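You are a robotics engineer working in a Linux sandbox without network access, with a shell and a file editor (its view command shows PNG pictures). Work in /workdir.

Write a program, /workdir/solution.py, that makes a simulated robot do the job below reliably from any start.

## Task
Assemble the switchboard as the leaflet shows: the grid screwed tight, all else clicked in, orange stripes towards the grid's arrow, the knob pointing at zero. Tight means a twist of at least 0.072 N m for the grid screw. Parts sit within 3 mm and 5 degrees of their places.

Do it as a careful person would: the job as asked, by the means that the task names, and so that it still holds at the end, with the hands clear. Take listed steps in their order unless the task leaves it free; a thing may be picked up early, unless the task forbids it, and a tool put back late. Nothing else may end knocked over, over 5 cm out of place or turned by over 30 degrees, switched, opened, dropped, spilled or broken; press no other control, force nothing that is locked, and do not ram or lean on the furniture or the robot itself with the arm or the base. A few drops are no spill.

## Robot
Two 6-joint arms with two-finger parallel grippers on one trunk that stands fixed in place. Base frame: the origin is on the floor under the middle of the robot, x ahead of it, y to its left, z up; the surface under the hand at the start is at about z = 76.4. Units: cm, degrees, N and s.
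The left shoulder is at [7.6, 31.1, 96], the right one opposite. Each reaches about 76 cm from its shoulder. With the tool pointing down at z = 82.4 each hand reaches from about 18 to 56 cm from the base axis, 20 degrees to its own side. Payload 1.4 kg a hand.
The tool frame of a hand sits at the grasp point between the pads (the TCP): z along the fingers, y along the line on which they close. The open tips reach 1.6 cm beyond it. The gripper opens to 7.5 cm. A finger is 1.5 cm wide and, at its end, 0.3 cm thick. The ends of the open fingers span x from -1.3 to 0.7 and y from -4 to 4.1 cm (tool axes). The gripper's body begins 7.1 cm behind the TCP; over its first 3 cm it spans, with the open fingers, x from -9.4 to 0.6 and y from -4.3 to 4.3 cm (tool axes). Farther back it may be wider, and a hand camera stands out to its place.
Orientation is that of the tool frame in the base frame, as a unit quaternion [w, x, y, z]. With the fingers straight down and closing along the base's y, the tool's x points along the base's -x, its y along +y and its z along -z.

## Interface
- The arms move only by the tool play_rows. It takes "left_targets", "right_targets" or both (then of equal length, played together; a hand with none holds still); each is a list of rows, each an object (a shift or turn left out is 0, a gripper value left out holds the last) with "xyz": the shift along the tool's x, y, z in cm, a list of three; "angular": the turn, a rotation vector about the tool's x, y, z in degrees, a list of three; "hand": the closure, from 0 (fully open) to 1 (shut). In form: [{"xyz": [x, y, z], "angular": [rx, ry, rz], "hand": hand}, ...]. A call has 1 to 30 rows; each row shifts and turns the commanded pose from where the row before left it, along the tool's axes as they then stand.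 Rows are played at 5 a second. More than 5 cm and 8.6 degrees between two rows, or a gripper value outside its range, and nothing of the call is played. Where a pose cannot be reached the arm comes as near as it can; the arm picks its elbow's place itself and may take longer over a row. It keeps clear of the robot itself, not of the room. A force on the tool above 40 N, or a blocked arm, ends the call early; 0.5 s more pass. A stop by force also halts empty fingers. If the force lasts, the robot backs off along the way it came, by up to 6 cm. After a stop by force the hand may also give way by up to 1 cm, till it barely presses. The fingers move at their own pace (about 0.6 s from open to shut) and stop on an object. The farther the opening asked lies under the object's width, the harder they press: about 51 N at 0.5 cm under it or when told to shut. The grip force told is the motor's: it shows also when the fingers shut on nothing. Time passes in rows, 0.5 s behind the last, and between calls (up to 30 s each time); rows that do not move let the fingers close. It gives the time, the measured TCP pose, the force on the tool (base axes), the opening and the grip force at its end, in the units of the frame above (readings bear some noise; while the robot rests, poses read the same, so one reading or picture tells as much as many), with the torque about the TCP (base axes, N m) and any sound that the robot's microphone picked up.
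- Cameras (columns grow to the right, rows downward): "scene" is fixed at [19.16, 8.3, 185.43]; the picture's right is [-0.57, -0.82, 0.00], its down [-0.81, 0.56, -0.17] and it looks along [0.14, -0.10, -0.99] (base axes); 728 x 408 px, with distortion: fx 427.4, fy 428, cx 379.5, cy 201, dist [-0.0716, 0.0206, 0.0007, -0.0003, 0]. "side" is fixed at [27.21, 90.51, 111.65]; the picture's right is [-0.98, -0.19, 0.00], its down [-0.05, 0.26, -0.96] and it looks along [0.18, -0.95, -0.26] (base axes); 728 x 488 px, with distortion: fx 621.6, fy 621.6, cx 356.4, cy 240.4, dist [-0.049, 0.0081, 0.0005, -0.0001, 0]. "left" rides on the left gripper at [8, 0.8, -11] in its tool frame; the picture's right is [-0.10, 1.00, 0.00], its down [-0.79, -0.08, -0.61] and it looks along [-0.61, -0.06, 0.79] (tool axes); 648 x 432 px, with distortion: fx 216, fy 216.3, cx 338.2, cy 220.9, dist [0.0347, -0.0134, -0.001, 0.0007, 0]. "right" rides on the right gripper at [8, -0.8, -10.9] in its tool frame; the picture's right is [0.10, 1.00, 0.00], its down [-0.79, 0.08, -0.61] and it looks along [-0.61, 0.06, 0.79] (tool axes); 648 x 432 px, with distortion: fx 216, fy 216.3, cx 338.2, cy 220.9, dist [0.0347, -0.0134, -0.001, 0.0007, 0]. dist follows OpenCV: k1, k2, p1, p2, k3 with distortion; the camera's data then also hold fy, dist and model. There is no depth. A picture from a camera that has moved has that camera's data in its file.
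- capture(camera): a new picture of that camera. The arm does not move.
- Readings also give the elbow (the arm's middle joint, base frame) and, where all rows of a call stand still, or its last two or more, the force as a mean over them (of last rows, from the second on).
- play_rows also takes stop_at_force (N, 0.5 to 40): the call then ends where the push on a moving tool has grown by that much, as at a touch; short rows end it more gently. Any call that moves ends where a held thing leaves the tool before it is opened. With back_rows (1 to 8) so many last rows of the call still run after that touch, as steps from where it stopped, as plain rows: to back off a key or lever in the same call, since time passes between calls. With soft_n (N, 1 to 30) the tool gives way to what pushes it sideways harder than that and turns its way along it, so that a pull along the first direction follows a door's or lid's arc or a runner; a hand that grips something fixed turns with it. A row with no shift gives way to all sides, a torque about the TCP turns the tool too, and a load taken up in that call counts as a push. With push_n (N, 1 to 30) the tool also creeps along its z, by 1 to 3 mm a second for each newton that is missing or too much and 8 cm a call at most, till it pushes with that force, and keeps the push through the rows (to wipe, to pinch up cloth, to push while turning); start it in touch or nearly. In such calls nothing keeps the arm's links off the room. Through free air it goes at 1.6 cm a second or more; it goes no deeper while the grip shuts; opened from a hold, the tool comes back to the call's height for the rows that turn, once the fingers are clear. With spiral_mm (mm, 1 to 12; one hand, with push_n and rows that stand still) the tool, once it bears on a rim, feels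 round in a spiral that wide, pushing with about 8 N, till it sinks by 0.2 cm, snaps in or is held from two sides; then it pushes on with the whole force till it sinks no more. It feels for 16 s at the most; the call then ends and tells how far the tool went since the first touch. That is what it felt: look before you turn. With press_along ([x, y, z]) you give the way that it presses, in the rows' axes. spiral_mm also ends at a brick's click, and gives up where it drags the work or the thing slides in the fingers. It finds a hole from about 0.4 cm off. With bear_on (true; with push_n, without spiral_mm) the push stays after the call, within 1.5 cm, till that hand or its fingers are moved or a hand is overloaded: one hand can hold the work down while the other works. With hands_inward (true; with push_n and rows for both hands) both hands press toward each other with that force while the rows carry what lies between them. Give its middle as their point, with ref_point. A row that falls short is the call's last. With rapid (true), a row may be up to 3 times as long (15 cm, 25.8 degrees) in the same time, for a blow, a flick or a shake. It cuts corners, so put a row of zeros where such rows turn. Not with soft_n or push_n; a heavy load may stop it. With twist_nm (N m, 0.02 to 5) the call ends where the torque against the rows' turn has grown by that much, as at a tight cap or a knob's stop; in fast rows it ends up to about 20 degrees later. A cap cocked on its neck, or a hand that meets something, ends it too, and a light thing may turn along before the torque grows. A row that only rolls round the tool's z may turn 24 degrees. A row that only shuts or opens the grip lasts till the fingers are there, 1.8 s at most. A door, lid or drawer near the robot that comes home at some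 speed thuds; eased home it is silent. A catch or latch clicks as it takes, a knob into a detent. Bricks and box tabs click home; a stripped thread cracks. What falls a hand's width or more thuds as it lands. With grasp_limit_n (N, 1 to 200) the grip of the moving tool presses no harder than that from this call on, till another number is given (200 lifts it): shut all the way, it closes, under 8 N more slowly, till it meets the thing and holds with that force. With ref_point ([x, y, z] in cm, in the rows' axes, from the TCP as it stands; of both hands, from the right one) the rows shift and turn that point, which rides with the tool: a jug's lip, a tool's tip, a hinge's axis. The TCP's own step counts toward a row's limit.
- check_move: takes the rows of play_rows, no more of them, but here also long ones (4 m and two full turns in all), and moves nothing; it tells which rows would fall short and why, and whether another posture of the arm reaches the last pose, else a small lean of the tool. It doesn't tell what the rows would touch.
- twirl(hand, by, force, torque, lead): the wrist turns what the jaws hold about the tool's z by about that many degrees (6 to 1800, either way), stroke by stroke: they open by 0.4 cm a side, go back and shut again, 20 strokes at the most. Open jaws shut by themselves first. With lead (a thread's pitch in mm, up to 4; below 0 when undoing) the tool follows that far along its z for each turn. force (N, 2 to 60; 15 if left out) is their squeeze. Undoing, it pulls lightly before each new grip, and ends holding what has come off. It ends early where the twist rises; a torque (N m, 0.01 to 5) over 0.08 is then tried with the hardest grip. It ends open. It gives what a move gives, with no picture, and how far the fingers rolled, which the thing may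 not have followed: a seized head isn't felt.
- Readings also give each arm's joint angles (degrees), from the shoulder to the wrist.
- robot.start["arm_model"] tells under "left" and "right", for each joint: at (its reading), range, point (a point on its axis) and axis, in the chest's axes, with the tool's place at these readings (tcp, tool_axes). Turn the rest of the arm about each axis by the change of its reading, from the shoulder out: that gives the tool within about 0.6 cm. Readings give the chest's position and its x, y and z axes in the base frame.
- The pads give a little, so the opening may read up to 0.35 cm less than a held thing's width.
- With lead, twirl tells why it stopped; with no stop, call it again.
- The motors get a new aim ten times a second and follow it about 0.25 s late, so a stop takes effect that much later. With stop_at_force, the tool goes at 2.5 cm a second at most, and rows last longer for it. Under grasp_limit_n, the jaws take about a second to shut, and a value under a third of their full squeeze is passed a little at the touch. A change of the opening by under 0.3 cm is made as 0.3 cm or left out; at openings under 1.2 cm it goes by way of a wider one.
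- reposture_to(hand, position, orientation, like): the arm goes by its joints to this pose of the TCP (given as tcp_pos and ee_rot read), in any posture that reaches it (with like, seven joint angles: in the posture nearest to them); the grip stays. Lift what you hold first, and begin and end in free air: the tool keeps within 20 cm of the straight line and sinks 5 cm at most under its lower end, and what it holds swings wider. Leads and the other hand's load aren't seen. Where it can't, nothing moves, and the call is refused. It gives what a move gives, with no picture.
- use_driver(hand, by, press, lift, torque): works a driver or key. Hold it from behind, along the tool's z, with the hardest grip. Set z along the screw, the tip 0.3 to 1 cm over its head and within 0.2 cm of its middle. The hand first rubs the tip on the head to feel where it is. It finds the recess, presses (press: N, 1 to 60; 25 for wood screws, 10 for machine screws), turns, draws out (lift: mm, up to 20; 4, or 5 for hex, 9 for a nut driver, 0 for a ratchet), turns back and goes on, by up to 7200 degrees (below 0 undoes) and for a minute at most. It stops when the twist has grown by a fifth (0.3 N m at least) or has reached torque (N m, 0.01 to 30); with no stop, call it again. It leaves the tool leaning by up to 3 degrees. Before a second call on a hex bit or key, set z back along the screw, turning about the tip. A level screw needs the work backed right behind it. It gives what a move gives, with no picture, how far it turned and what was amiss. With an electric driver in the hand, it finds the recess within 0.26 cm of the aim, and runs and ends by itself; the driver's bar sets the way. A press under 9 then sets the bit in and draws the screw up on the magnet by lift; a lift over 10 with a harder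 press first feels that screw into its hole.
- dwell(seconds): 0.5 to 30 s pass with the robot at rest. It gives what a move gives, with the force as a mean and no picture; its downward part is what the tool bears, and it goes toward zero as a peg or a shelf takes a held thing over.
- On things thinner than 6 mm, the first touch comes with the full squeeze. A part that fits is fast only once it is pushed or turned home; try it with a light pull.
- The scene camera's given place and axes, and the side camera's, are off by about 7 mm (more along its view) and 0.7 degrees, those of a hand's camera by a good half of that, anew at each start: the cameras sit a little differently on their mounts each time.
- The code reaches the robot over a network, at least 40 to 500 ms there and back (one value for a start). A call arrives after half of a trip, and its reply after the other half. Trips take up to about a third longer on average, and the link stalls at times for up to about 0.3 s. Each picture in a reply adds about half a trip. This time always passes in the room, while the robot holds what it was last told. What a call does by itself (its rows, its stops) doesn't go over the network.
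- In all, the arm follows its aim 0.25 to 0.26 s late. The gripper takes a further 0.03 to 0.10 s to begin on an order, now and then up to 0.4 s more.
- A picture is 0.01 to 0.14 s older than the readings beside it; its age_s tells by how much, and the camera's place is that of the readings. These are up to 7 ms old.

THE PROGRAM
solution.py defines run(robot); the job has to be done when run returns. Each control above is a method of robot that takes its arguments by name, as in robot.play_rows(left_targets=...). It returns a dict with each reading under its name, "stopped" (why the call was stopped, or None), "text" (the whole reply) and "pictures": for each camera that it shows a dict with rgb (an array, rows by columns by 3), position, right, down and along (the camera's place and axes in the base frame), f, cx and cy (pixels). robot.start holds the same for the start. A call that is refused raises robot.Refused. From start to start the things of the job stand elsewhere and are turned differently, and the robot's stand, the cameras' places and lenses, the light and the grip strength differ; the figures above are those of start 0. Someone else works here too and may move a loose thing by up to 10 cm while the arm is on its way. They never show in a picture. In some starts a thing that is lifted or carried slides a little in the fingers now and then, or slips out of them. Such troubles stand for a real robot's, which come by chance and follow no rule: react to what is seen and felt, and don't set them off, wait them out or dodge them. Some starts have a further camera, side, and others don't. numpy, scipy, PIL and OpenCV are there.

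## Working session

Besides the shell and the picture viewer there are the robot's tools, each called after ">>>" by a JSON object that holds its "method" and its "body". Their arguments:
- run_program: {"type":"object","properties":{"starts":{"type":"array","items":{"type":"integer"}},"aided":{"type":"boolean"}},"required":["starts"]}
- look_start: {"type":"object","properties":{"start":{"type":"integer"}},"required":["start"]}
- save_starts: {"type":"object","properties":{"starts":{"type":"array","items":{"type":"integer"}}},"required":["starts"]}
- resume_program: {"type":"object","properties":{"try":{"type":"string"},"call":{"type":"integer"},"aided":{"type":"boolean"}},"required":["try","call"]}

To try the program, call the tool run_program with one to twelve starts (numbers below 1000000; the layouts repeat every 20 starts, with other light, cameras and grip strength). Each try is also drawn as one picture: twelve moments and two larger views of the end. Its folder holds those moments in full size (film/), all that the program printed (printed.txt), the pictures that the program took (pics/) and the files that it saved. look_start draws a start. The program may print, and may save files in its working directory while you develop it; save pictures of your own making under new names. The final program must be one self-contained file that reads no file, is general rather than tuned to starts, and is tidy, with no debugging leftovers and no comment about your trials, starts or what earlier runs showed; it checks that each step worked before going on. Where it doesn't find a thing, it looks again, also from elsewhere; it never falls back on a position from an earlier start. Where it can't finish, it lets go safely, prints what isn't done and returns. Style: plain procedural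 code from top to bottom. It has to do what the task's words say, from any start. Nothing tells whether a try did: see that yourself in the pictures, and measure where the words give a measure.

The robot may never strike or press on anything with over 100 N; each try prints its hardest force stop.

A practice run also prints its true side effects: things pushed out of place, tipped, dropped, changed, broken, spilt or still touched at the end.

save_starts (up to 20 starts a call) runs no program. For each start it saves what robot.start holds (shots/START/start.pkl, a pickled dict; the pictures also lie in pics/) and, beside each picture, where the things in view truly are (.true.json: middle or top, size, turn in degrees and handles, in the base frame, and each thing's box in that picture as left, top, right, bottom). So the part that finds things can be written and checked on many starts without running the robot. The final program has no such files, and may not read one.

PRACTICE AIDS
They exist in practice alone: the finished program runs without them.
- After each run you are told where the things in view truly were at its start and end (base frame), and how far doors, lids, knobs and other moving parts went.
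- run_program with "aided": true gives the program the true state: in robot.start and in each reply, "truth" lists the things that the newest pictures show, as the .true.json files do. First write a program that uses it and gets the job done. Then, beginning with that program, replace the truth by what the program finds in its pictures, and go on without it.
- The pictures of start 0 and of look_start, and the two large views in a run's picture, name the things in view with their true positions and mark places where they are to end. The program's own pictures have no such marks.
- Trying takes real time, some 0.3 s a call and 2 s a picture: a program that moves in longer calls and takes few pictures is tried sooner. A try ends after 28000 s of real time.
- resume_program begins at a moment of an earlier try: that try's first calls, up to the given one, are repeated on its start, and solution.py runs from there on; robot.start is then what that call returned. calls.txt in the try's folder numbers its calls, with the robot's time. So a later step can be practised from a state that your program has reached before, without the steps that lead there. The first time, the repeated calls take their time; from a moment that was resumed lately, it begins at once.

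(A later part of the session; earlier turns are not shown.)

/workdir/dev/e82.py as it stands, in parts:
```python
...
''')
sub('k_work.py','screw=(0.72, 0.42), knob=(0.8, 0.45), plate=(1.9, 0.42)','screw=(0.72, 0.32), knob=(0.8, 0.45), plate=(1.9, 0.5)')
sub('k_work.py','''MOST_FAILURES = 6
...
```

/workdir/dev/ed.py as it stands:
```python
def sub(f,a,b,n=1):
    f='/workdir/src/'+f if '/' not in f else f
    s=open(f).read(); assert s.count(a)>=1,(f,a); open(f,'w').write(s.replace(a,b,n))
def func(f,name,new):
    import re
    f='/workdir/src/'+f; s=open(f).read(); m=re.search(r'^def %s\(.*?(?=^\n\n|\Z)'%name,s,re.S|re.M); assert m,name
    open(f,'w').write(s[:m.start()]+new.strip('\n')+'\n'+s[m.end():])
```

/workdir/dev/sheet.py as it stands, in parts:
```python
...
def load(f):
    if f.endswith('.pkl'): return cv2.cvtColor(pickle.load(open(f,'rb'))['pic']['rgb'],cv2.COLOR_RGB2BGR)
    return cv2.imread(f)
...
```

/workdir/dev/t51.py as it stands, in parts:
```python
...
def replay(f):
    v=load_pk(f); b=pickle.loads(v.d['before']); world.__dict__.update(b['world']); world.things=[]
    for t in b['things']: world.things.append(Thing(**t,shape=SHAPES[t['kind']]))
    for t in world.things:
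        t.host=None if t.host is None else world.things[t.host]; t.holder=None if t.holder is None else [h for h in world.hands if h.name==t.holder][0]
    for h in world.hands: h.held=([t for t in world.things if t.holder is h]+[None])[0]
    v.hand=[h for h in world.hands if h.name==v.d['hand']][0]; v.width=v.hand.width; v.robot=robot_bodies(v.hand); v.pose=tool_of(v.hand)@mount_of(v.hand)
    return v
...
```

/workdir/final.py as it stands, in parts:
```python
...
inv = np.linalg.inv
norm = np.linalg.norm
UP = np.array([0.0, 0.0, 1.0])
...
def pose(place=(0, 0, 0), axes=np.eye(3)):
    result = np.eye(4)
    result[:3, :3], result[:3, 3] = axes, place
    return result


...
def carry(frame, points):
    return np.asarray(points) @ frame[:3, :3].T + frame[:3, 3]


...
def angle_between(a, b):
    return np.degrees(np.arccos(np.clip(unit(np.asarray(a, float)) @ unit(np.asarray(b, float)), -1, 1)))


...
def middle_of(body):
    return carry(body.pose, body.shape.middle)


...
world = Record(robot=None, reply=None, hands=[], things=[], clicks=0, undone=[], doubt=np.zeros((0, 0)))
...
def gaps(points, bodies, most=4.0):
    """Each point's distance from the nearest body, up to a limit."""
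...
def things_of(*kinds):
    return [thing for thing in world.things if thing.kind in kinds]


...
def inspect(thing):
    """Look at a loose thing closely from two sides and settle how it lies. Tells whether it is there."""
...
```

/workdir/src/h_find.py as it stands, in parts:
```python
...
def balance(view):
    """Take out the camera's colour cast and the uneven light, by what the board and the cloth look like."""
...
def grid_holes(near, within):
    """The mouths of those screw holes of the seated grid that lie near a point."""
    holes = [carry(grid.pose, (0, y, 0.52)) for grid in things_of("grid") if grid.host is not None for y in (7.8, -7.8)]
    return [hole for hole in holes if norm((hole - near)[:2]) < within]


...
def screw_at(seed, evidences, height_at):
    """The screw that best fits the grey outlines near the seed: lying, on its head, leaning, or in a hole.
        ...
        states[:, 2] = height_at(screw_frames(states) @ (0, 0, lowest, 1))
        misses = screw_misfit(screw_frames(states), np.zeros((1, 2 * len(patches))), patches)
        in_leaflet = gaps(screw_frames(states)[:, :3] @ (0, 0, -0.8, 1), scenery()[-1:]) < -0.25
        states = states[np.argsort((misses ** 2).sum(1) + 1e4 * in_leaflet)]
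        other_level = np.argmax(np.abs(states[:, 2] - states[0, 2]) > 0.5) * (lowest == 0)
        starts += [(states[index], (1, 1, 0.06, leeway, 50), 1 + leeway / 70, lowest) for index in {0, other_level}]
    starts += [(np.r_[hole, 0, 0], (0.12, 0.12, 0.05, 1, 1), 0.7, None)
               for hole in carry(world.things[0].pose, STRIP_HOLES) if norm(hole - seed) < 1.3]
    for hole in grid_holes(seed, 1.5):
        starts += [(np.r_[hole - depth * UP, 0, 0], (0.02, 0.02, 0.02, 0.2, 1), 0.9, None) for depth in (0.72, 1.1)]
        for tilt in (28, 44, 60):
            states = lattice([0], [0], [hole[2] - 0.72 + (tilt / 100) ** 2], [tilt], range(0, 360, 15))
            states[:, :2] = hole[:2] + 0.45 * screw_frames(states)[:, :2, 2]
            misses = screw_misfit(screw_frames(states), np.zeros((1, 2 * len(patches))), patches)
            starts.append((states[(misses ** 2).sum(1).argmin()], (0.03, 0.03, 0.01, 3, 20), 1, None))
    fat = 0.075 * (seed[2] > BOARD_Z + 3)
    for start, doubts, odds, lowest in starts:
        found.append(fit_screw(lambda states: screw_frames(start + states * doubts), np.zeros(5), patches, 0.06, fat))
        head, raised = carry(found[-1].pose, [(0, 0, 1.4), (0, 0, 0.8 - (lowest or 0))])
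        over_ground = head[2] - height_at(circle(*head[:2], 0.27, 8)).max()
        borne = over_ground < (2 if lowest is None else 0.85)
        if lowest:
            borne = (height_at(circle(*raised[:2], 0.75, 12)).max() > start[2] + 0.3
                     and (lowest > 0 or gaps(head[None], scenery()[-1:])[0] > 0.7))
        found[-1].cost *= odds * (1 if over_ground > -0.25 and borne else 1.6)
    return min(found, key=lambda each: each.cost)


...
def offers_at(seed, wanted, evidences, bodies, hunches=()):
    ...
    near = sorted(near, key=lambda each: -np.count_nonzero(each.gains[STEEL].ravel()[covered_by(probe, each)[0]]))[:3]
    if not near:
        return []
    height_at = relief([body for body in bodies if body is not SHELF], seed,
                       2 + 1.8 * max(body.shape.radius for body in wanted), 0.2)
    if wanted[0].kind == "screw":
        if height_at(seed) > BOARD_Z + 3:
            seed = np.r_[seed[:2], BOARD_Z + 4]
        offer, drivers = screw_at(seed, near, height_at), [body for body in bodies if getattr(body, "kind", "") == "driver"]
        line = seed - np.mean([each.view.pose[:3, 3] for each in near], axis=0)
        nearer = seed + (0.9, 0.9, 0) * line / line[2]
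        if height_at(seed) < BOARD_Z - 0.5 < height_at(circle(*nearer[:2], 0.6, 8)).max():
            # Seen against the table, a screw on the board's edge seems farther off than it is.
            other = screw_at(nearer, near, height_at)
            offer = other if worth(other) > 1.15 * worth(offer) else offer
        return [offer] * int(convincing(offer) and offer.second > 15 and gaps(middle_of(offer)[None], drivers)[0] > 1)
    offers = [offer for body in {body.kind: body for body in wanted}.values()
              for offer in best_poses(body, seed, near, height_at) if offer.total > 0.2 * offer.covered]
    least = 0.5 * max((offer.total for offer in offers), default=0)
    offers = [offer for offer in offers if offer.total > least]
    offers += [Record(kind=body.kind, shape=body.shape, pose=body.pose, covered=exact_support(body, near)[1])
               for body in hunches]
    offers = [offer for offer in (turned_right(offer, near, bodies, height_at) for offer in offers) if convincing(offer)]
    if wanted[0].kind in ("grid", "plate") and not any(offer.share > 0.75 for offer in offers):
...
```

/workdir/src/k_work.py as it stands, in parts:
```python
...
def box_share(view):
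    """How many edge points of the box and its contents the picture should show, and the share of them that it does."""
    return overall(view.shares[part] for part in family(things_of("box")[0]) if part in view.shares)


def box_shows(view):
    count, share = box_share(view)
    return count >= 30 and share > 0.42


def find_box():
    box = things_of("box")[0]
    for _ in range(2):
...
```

```bash
cd /workdir/dev; cat > /tmp/e2.py <<'EOF'
from ed import *
sub('h_find.py','''    for hole in grid_holes(seed, 1.5):
''','''    for hole in grid_holes(seed, 1.5):
        starts = [each for each in starts if each[0][2] > hole[2] - 0.1 or norm(each[0][:2] - hole[:2]) > 0.9]
''')
EOF
PYTHONPATH=. python3 /tmp/e2.py
cat > t121.py <<'EOF'
from env import *
import glob,pickle,collections
R=[]
for d in sorted(glob.glob('/workdir/runs/05[0-6]*')+glob.glob('/workdir/runs/04[3-9]*')):
    for f in sorted(glob.glob(d+'/p*.pk')):
        p=pickle.load(open(f,'rb')); S=p['shares']; b=[s for s in S if s[0]=='box']; g=[s for s in S if s[0]=='grid' and not s[1]]
        if b and b[0][2]>=80: R.append((d[14:],f[-6:-3],b[0][2],b[0][3],g[0][2] if g else 0,g[0][3] if g else 0))
print(len(R)); sh=np.array([r[3] for r in R]); print(np.histogram(sh,np.arange(0,1.01,.05))[0])
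L=[r for r in R if r[3]<.5 and (r[2]*r[3]+r[4]*r[5])/(r[2]+r[4])>.42]
print(len(L)); D=collections.defaultdict(list)
for r in L: D[r[0]].append('%s:%d/%.2f,%d/%.2f'%r[1:])
for k,v in D.items(): print(k,*v[:7])
EOF
timeout 100 python3 t121.py | cut -c1-200 | tail -45 &
cat > t122.py <<'EOF'
from t51 import *
import re
for d,ns in (('056_start38',(52,54,56,58)),('056_start43',(59,61,63)),('056_start32',(62,72,78,80,92)),('056_start7',(52,)),('056_start21',(46,77))):
  for n in ns:
    views=[]
    for m in (n-1,n):
        v=replay(f'/workdir/runs/{d}/p{m:03d}.pk'); v.pose=v.d['pose']; balance(v); views.append(v)
    for t in world.things: t.duds=[]; t.misses=[]
    grid=things_of('grid')[0]; ig=pickle.loads(v.d['before'])['ignore']
    if not ig: print(d,n,'no'); continue
    thing=world.things[ig[0]]; it=iter(views); env.look_at=lambda *a,**k:next(it); r=env.inspect(thing)
    print(d,n,r,carry(inv(grid.pose),middle_of(thing)).round(2),'%.0f'%angle_between(thing.pose[:3,2],UP))
EOF
timeout 100 python3 t122.py; wait
```

```text
056_start38 52 True [-0.27 -7.52  0.67] 63
056_start38 54 True [-0.26 -7.51  0.68] 62
056_start38 56 True [-0.28 -7.55  0.5 ] 83
056_start38 58 False [-0.16 -7.54  0.33] 85
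056_start43 59 True [-0.37 -7.67  0.64] 66
056_start43 61 True [-0.36 -7.66  0.63] 67
056_start43 63 True [-0.36 -7.65  0.62] 67
056_start32 62 True [-0.05 -8.02  0.66] 28
056_start32 72 True [ 0.05 -7.99  0.66] 30
056_start32 78 True [ 0.05 -7.9   0.6 ] 0
056_start32 80 True [ 0.03 -7.86  0.22] 0
056_start32 92 True [ 0.25 -8.12  0.66] 64
056_start7 52 True [-0.26 -8.04  0.66] 64
056_start21 46 True [-0.29  8.11  0.65] 66
056_start21 77 True [ 0.27 -8.07  0.67] 63
5869
[  44    0    1    1    0    2   10    5   22   23   64   65  107  230
  292  459  648  801 1019 2076]
60
046_start130 030:299/0.48,0/0.00 031:181/0.42,0/0.00
046_start131 036:182/0.48,166/0.65
046_start136 060:190/0.46,407/0.68
047_start145 030:300/0.45,0/0.00
047_start150 031:176/0.47,0/0.00 035:138/0.48,215/0.76
047_start155 026:168/0.49,104/0.71 064:97/0.42,97/0.59 076:95/0.41,104/0.69 091:97/0.39,106/0.67
048_start169 035:129/0.41,132/0.58
048_start170 074:144/0.49,119/0.73
048_start179 055:92/0.44,36/0.78
049_start41 058:91/0.40,13/0.83 189:105/0.43,38/0.82
049_start53 186:124/0.49,56/0.70
049_start55 216:90/0.42,10/1.00
051_start50 031:171/0.49,0/0.00 032:152/0.48,0/0.00 033:175/0.50,0/0.00
053_start60 187:240/0.50,19/0.71 190:234/0.43,66/0.72 191:235/0.43,70/0.74 194:236/0.41,67/0.63 207:160/0.44,18/1.00 208:199/0.40,21/0.80
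053_start62 243:81/0.43,27/0.72
053_start63 067:194/0.33,430/0.51 068:233/0.39,519/0.54 069:226/0.42,505/0.56 070:128/0.33,355/0.53 071:165/0.39,445/0.50 072:141/0.35,418/0.56 073:144/0.29,376/0.52
053_start65 031:147/0.48,0/0.00 032:161/0.50,0/0.00
053_start68 033:167/0.47,0/0.00
053_start70 030:256/0.43,0/0.00 036:128/0.49,161/0.71 049:117/0.43,47/0.61 075:95/0.42,18/0.54
053_start79 111:91/0.42,59/0.70
055_start20 010:245/0.46,0/0.00
055_start27 052:173/0.30,579/0.81
055_start62 062:152/0.47,693/0.71
056_start29 065:119/0.46,393/0.77
056_start40 048:150/0.32,543/0.82
056_start45 030:283/0.46,0/0.00 033:183/0.49,0/0.00
056_start54 040:185/0.44,466/0.62 041:154/0.42,658/0.54 042:170/0.30,322/0.53 043:196/0.28,503/0.52 045:173/0.32,57/0.75 117:262/0.48,387/0.78
```

```bash
cd /workdir/dev; cat > /tmp/e3.py <<'EOF'
from ed import *
sub('h_find.py','''        starts = [each for each in starts if each[0][2] > hole[2] - 0.1 or norm(each[0][:2] - hole[:2]) > 0.9]
''','')
sub('h_find.py','for tilt in (28, 44, 60):','for tilt in (23, 32, 43, 54, 63):')
sub('h_find.py','(0.03, 0.03, 0.01, 3, 20)','(0.03, 0.03, 0.01, 1.2, 20)')
sub('h_find.py','''        found[-1].cost *= odds * (1 if over_ground > -0.25 and borne else 1.6)
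''','''        middle = middle_of(found[-1])
        in_grid = found[-1].pose[2, 2] < 0.9 and any(middle[2] < hole[2] + 0.03 for hole in grid_holes(middle, 1))
        found[-1].cost *= odds * (1 if over_ground > -0.25 and borne and not in_grid else 1.6)
''')
sub('k_work.py','''def box_shows(view):
    count, share = box_share(view)
    return count >= 30 and share > 0.42
''','''def box_shows(view):
    """The grid's ribs repeat, so they may half fit a wrong place; the box round them then does not."""
    (count, share), (box, grid) = box_share(view), things_of("box", "grid")
    counts, shares = np.array([view.shares.get(thing, (0, 0)) for thing in (box, grid)]).T
    mistaken = grid.host is box and counts.min() > 140 and (shares < (0.45, 0.65)).all()
    return count >= 30 and share > 0.42 and not mistaken
''')
EOF
PYTHONPATH=. python3 /tmp/e3.py; ../fn things_of | head -3; (timeout 100 python3 t122.py > /tmp/o1.txt &) ; timeout 100 python3 t120.py | cut -c1-100 | awk '{print}' > /tmp/o2.txt; sleep 2; cat /tmp/o1.txt; cat /tmp/o2.txt | sed 's/  */ /g' | cut -c1-90
```

```text
def things_of(*kinds):
    return [thing for thing in world.things if thing.kind in kinds]

056_start38 52 True [-0.28 -7.51  0.71] 63
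056_start38 54 True [-0.27 -7.5   0.68] 65
056_start38 56 True [-0.29 -7.53  0.68] 65
056_start38 58 False [-0.16 -7.54  0.33] 85
056_start43 59 True [-0.38 -7.66  0.7 ] 64
056_start43 61 True [-0.37 -7.66  0.69] 64
056_start43 63 True [-0.37 -7.65  0.69] 65
056_start32 62 True [-0.06 -8.03  0.68] 31
056_start32 72 True [ 0.05 -8.    0.67] 31
056_start32 78 True [ 0.05 -7.9   0.6 ] 0
056_start32 80 True [ 0.03 -7.86  0.22] 0
056_start32 92 True [ 0.26 -8.13  0.7 ] 64
056_start7 52 True [-0.27 -8.04  0.7 ] 64
056_start21 46 True [-0.29  8.12  0.7 ] 64
056_start21 77 True [ 0.28 -8.08  0.71] 63
46_start121 p65 true [-0.08 0.02 0.5 ] 0 | False [0.98 1.43 0.67] 178 sh 0.35 tot 34 cov 1
46_start121 p67 true [-0.03 0.07 0.5 ] 0 | False [ 0.02 0. -0.39] 0 sh 0.12 tot -168 cov 3
46_start123 p59 true [0.06 0. 0.5 ] 0 | True [-0.01 0. 0.01] 0 sh 0.85 tot 905 cov 368 2nd
46_start123 p61 true [ 0.04 -0. 0.5 ] 0 | True [ 0.01 -0. 0. ] 0 sh 0.84 tot 1138 cov 475
46_start125 p54 true [-0.04 0. 0.5 ] 0 | True [-0.01 0.02 0.01] 0 sh 0.84 tot 1188 cov 474
46_start125 p56 true [ 0.04 -0. 0.5 ] 0 | True [-0.02 0.02 0. ] 0 sh 0.85 tot 865 cov 371 
46_start126 p72 true [ -0.06 -15.6 0.5 ] 0 | False [0.96 1.44 0.71] 178 sh 0.44 tot 157 co
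46_start126 p74 true [-0.06 -0. 0.5 ] 0 | True [ 0.02 -0.01 0. ] 0 sh 0.85 tot 1396 cov 58
46_start128 p78 true [0. 0. 0.5] 0 | True [ 0.02 -0.01 0.01] 0 sh 0.82 tot 1108 cov 456 2n
46_start128 p80 true [0. 0. 0.5] 0 | True [ 0.01 -0.02 0. ] 0 sh 0.86 tot 1179 cov 488 2nd
46_start129 p54 true [0. 0. 0.5] 0 | True [0.01 0.01 0.01] 0 sh 0.80 tot 1137 cov 477 2nd 
46_start129 p56 true [-0.1 0. 0.5] 0 | True [ 0.01 -0.01 0.01] 0 sh 0.84 tot 1213 cov 477 
46_start130 p64 true [0. 0. 0.5] 0 | True [0.01 0.02 0.01] 0 sh 0.78 tot 787 cov 323 2nd 3
46_start130 p66 true [-0.1 0. 0.5] 0 | True [-0. 0.01 0. ] 0 sh 0.83 tot 1211 cov 500 2n
46_start131 p55 true [ 0. -0.1 0.5] 0 | True [-0.01 0.02 -0. ] 0 sh 0.85 tot 1151 cov 501 
46_start131 p57 true [-0.1 0. 0.5] 0 | True [ 0. 0.01 -0. ] 0 sh 0.83 tot 849 cov 370 2nd
46_start132 p65 true [-0.04 0. 0.5 ] 0 | True [-0.02 0.01 -0. ] 0 sh 0.83 tot 800 cov 354 
46_start132 p67 true [ 0.04 -0. 0.5 ] 0 | True [-0.01 0.01 0. ] 0 sh 0.85 tot 1381 cov 567
46_start135 p116 true [-10.9 19.9 -2.9] 78 | False [1.15 1.46 0.62] 178 sh 0.42 tot 199 co
46_start135 p118 true [22.1 3.6 -2.9] 78 | False [0.54 3.08 1.14] 179 sh 0.21 tot -175 cov
46_start136 p75 true [-0.09 0.02 0.5 ] 0 | True [-0.02 0.01 0.01] 0 sh 0.84 tot 875 cov 36
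46_start136 p77 true [ 0.19 -0.12 0.4 ] 34 | True [ 0.15 -0.2 0.09] 43 sh 0.61 tot 811 cov
46_start139 p56 true [-0.24 -0.39 0.6 ] 67 | True [-0.15 -0.37 0.08] 66 sh 0.64 tot 677 co
46_start139 p58 true [ 0.03 -0.01 0.5 ] 0 | True [ 0.02 -0. 0.01] 0 sh 0.86 tot 1345 cov 5
47_start141 p64 true [-0.04 0. 0.5 ] 0 | True [0.01 0. 0. ] 0 sh 0.84 tot 921 cov 365 2nd
47_start141 p66 true [-0.45 -0.81 0.7 ] 3 | True [-0.19 -0.75 0.75] 170 sh 0.70 tot 1125 c
47_start143 p68 true [-0.04 0. 0.5 ] 0 | True [-0.01 -0.01 -0. ] 0 sh 0.84 tot 1081 cov 46
47_start143 p70 true [-0.07 0.5 0.6 ] 66 | True [-0.06 0.38 0.08] 65 sh 0.64 tot 1090 cov 
47_start145 p49 true [-0.09 -0.05 0.5 ] 0 | True [-0.02 0.01 0. ] 0 sh 0.84 tot 1108 cov 4
47_start145 p51 true [ 0.08 -0.05 0.5 ] 0 | True [-0.03 -0.01 0. ] 0 sh 0.84 tot 1375 cov 
47_start146 p94 true [0. 0. 0.5] 0 | True [0.03 0.03 0.01] 0 sh 0.84 tot 1430 cov 576 2nd 
47_start146 p96 true [ 0. 15.6 0.5] 0 | False [-0.53 -0.88 0.6 ] 177 sh 0.24 tot -60 cov 3
47_start148 p69 true [0.04 0. 0.5 ] 0 | True [-0.01 -0.02 0.01] 0 sh 0.78 tot 1012 cov 451
47_start148 p71 true [-0.14 -0.2 0.5 ] 25 | True [-0.16 -0.22 0.08] 31 sh 0.77 tot 1421 co
47_start149 p60 true [0. 0. 0.5] 0 | True [-0.02 0.02 0. ] 0 sh 0.73 tot 897 cov 446 2nd 3
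47_start149 p62 true [ 0.1 -0. 0.5] 0 | True [-0.01 0.01 0.01] 0 sh 0.85 tot 912 cov 356 2
47_start150 p63 true [0.04 0. 0.5 ] 0 | True [-0.02 0. 0. ] 0 sh 0.82 tot 761 cov 326 2nd
47_start150 p65 true [ 1.66 10.97 -2.5 ] 78 | False [ 0.01 0.02 -0.41] 0 sh 0.16 tot -197 
47_start151 p56 true [ 0.1 -0. 0.5] 0 | True [ 0.02 -0.01 0. ] 0 sh 0.84 tot 1168 cov 499 
47_start151 p58 true [-0.1 -0. 0.5] 0 | True [ 0.03 -0.01 0.01] 0 sh 0.85 tot 1116 cov 466
47_start152 p54 true [0. 0. 0.5] 0 | True [-0.02 0. 0. ] 0 sh 0.84 tot 905 cov 369 2nd 43
47_start152 p56 true [-0.1 0. 0.5] 0 | True [0. 0. 0.01] 0 sh 0.85 tot 1452 cov 577 2nd 7
47_start155 p117 true [ 0. -15.6 0.5] 0 | False [0.92 1.37 0.61] 179 sh 0.36 tot 98 cov 30
47_start155 p119 true [0. 0. 0.5] 0 | True [-0.02 -0.02 0.01] 0 sh 0.79 tot 839 cov 317 2n
47_start159 p65 true [ 0.1 -15.6 0.5] 0 | False [0.96 1.43 0.72] 177 sh 0.42 tot 139 cov 2
47_start159 p67 true [ 0.1 -0. 0.5] 0 | True [0.02 0.01 0.01] 0 sh 0.85 tot 1143 cov 471 2
```

```bash
cd /workdir/dev; cat > /tmp/e4.py <<'EOF'
from ed import *
sub('h_find.py','''        offer, drivers = screw_at(seed, near, height_at), [body for body in bodies if getattr(body, "kind", "") == "driver"]
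''','''        offer = screw_at(seed, near, height_at)
        other_steel = [thing for thing in things_of("driver", "screw")
                       if not thing.lost and (thing.kind == "driver" or thing.host is not None)]
''')
sub('h_find.py','gaps(middle_of(offer)[None], drivers)[0] > 1)','gaps(middle_of(offer)[None], other_steel)[0] > 1)')
EOF
PYTHONPATH=. python3 /tmp/e4.py; grep -n "\.host = \|\.host, " ../src/*.py; timeout 100 python3 t122.py | head -5; python3 build.py; python3 lint.py ../final.py; diff /tmp/final_A.py ../final.py | grep -c '^[<>]'; diff /tmp/final_A.py ../final.py | sed -n '/box_shows/,$p' | head -150
```

```text
../src/k_work.py:298:    screw.host = None
../src/k_work.py:301:    screw.host = screw.base
../src/k_work.py:317:    part.host, part.seat = part.base, part.seat @ flat(0, 0, 0, yaw_of(plan.spin))
../src/k_work.py:375:            part.host = None
../src/k_work.py:478:            screw.host, screw.turned, misses = None, 0, 0
056_start38 52 True [-0.28 -7.51  0.71] 63
056_start38 54 True [-0.27 -7.5   0.68] 65
056_start38 56 True [-0.29 -7.53  0.68] 65
056_start38 58 False [-0.16 -7.54  0.33] 85
056_start43 59 True [-0.38 -7.66  0.7 ] 64
unused: []
fields never read: []
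twice: set()
long lines: []
113
```

```bash
cd /workdir; diff /tmp/final_A.py final.py | sed -n '55,200p' | cut -c1-150; python3 -c "
import importlib.util as u
s=u.spec_from_file_location('s','final.py'); m=u.module_from_spec(s); s.loader.exec_module(m); print('import ok')"; ./fn loosen family root_host
```

```text
>                        if not thing.lost and (thing.kind == "driver" or thing.host is not None)]
1594c1623
<         return [offer] * int(convincing(offer) and offer.second > 15 and gaps(middle_of(offer)[None], drivers)[0] > 1)
---
>         return [offer] * int(convincing(offer) and offer.second > 15 and gaps(middle_of(offer)[None], other_steel)[0] > 1)
2219,2220c2248,2252
<     count, share = box_share(view)
<     return count >= 30 and share > 0.42
---
>     """The grid's ribs repeat, so they may half fit a wrong place; the box round them then does not."""
>     (count, share), (box, grid) = box_share(view), things_of("box", "grid")
>     counts, shares = np.array([view.shares.get(thing, (0, 0)) for thing in (box, grid)]).T
>     mistaken = grid.host is box and counts.min() > 140 and (shares < (0.45, 0.65)).all()
>     return count >= 30 and share > 0.42 and not mistaken
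2455a2488,2501
> def stands_in_hole(screw):
>     return norm((screw.pose - seat_of(screw))[:2, 3]) < 0.3 and angle_between(screw.pose[:3, 2], UP) < 14
> 
> 
> def stays_in_hole(screw):
>     """Look at a screw that has been let go in its hole. Tells False if it shows leaning there or lying beside it."""
>     screw.host = None
>     if inspect(screw) and not stands_in_hole(screw):
>         return False
>     screw.host = screw.base
>     put(screw, seat_of(screw), SEATED)
>     return True
> 
> 
2468a2515,2516
>     if part.kind == "screw":
>         return stays_in_hole(part)
2470c2518
<         if part.kind == "screw" or part.kind in TOPS and (world.clicks > clicks or click_in(part, hand)):
---
>         if part.kind in TOPS and (world.clicks > clicks or click_in(part, hand)):
2513a2562,2563
>         elif part.kind == "screw" and stands_in_hole(part) and stays_in_hole(part):
>             return True
2533c2583,2586
< RUNNING, FIRM, PROOF = (8, 360, 5, 0.12), (2.5, 45, 9, 0.17), (2.5, 25, 9, 0.12)
---
> QUARTER, RUNNING, FIRM, PROOF = (7.5, 90, 5, 0.12), (8, 360, 5, 0.12), (2.5, 45, 9, 0.17), (2.5, 25, 9, 0.12)
> 
> # The opening with which the fingers come down round a screw's head, even where it leans.
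> HEAD_OPENING = 3.0
2548c2601
<         free &= clearance(hand, tools, 2.2, obstacles(*things_of("screw"))) > -0.05
---
>         free &= clearance(hand, tools, HEAD_OPENING, obstacles(*things_of("screw"))) > -0.05
2569c2622
<         set_opening(hand, 2.2)
---
>         set_opening(hand, HEAD_OPENING)
2579c2632
<         set_opening(hand, 2.2)
---
>         set_opening(hand, HEAD_OPENING)
2591,2592c2644,2646
<     Tells whether it does, or None if it was not to be found."""
<     home, offer, stroke = mouth_of(screw), best_stroke(mouth_of(screw)), RUNNING
---
>     A pinch only takes out the lean towards a finger, so some strokes are quarter turns: these stand up a screw
>     that has missed its thread. Tells whether it resists."""
>     home, offer, stroke = mouth_of(screw), best_stroke(mouth_of(screw)), QUARTER
2596c2650
<     if not travel(hand, screw_grip(home + 3 * UP, first, pitch), 2.2):
---
>     if not travel(hand, screw_grip(home + 3 * UP, first, pitch), HEAD_OPENING):
2598c2652
<     for _ in range(9 + int(7 * 360 / (first - last))):
---
>     for index in range(13 + int(7 * 360 / (first - last))):
2602,2603c2656,2658
<             return stiff
<         stroke = PROOF if stroke is FIRM else FIRM if stiff and screw.turned > 4.5 * 360 else RUNNING
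---
>             return bool(stiff)
>         onward = QUARTER if index == 0 or index % 4 == 3 else RUNNING
>         stroke = PROOF if stroke is FIRM else FIRM if stiff and screw.turned > 4.5 * 360 else onward
2608,2612c2663,2668
<     """Tells whether the screw has been pulled tight. One that is not in its hole is fetched again."""
<     screw.turned = 0
<     for attempt in range(5):
<         tight = (attempt == 0 or find_box()) and run_in(screw)
<         if tight:
---
>     """Tells whether the screw has been pulled tight. One that leans, or that the fingers have missed twice,
>     is fetched and put in again."""
>     screw.turned, misses = 0, 0
>     for _ in range(7):
>         turned = screw.turned
>         if run_in(screw):
2614c2670
<         if out_of_time():
---
>         if out_of_time() or not find_box():
2616,2617c2672,2674
<         if tight is None and attempt % 2:
<             screw.host, screw.lost, screw.turned = None, True, 0
---
>         misses = (misses + 1) * (screw.turned == turned)
>         if not stays_in_hole(screw) or misses > 1:
>             screw.host, screw.turned, misses = None, 0, 0
import ok
def loosen(thing, doubts):
    """Add to the doubt of a thing's pose, as the six standard deviations of a twist. What sits in it goes along."""
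    root = np.zeros((len(world.doubt), 6))
    for part in family(thing):
        root[part.slot] = lever(middle_of(part) - middle_of(thing)) * doubts
    world.doubt += root @ root.T

def family(thing):
    """A thing with all that has been put into it."""
    return [thing] + [part for child in world.things if child.host is thing for part in family(child)]

def root_host(thing):
    return thing if thing.host is None else root_host(thing.host)
```

```bash
cd /workdir; cp final.py solution.py; cp final.py /tmp/final_B.py; for r in 054 056; do for d in runs/${r}_start*; do echo "$d $(stat -c %y $d/solution.py | cut -c12-19) $(ls -tr $d/pics | head -1 | xargs -I{} stat -c %y $d/pics/{} | cut -c12-19) $(stat -c %y $d/calls.txt | cut -c12-19) $(tail -1 $d/calls.txt | cut -c1-40)"; done; done
```

```text
runs/054_start200 14:28:14 00:00:00 00:00:00 846 1405.2 s play_rows
runs/054_start201 14:28:14 00:00:00 00:00:00 730 1623.4 s play_rows
runs/054_start202 14:28:15 00:00:00 00:00:00 876 1659.4 s play_rows
runs/054_start203 14:28:35 00:00:00 00:00:00 845 1676.2 s play_rows
runs/054_start206 14:28:39 00:00:00 00:00:00 966 1792.6 s play_rows
runs/054_start207 14:28:14 00:00:00 00:00:00 807 1322.3 s play_rows
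runs/054_start209 14:29:05 00:00:00 00:00:00 574 1095.2 s play_rows
runs/054_start210 14:29:00 00:00:00 00:00:00 895 1624.8 s play_rows
runs/054_start211 14:29:04 00:00:00 00:00:00 853 1754.7 s play_rows
runs/054_start213 14:28:37 00:00:00 00:00:00 834 1518.8 s play_rows
runs/054_start215 14:29:06 00:00:00 00:00:00 1243 2030.1 s play_rows
runs/054_start216 14:28:38 00:00:00 00:00:00 1001 1672.9 s play_rows
runs/056_start2 16:13:05 00:00:00 00:00:00 258 440.9 s play_rows
runs/056_start20 16:13:05 00:00:00 00:00:00 246 445.6 s play_rows
runs/056_start21 16:12:41 00:00:00 00:00:00 578 1144.1 s play_rows
runs/056_start29 16:12:20 00:00:00 00:00:00 598 1122.5 s play_rows
runs/056_start32 16:12:20 00:00:00 00:00:00 404 706.2 s play_rows
runs/056_start38 16:12:18 00:00:00 00:00:00 220 499.0 s play_rows
runs/056_start40 16:12:18 00:00:00 00:00:00 226 416.0 s play_rows
runs/056_start43 16:13:04 00:00:00 00:00:00 293 665.2 s play_rows
runs/056_start45 16:13:06 00:00:00 00:00:00 519 1072.3 s play_rows
runs/056_start47 16:12:42 00:00:00 00:00:00 234 505.2 s play_rows
runs/056_start54 16:12:42 00:00:00 00:00:00 428 981.5 s play_rows
runs/056_start7 16:12:40 00:00:00 00:00:00 263 495.5 s play_rows
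```

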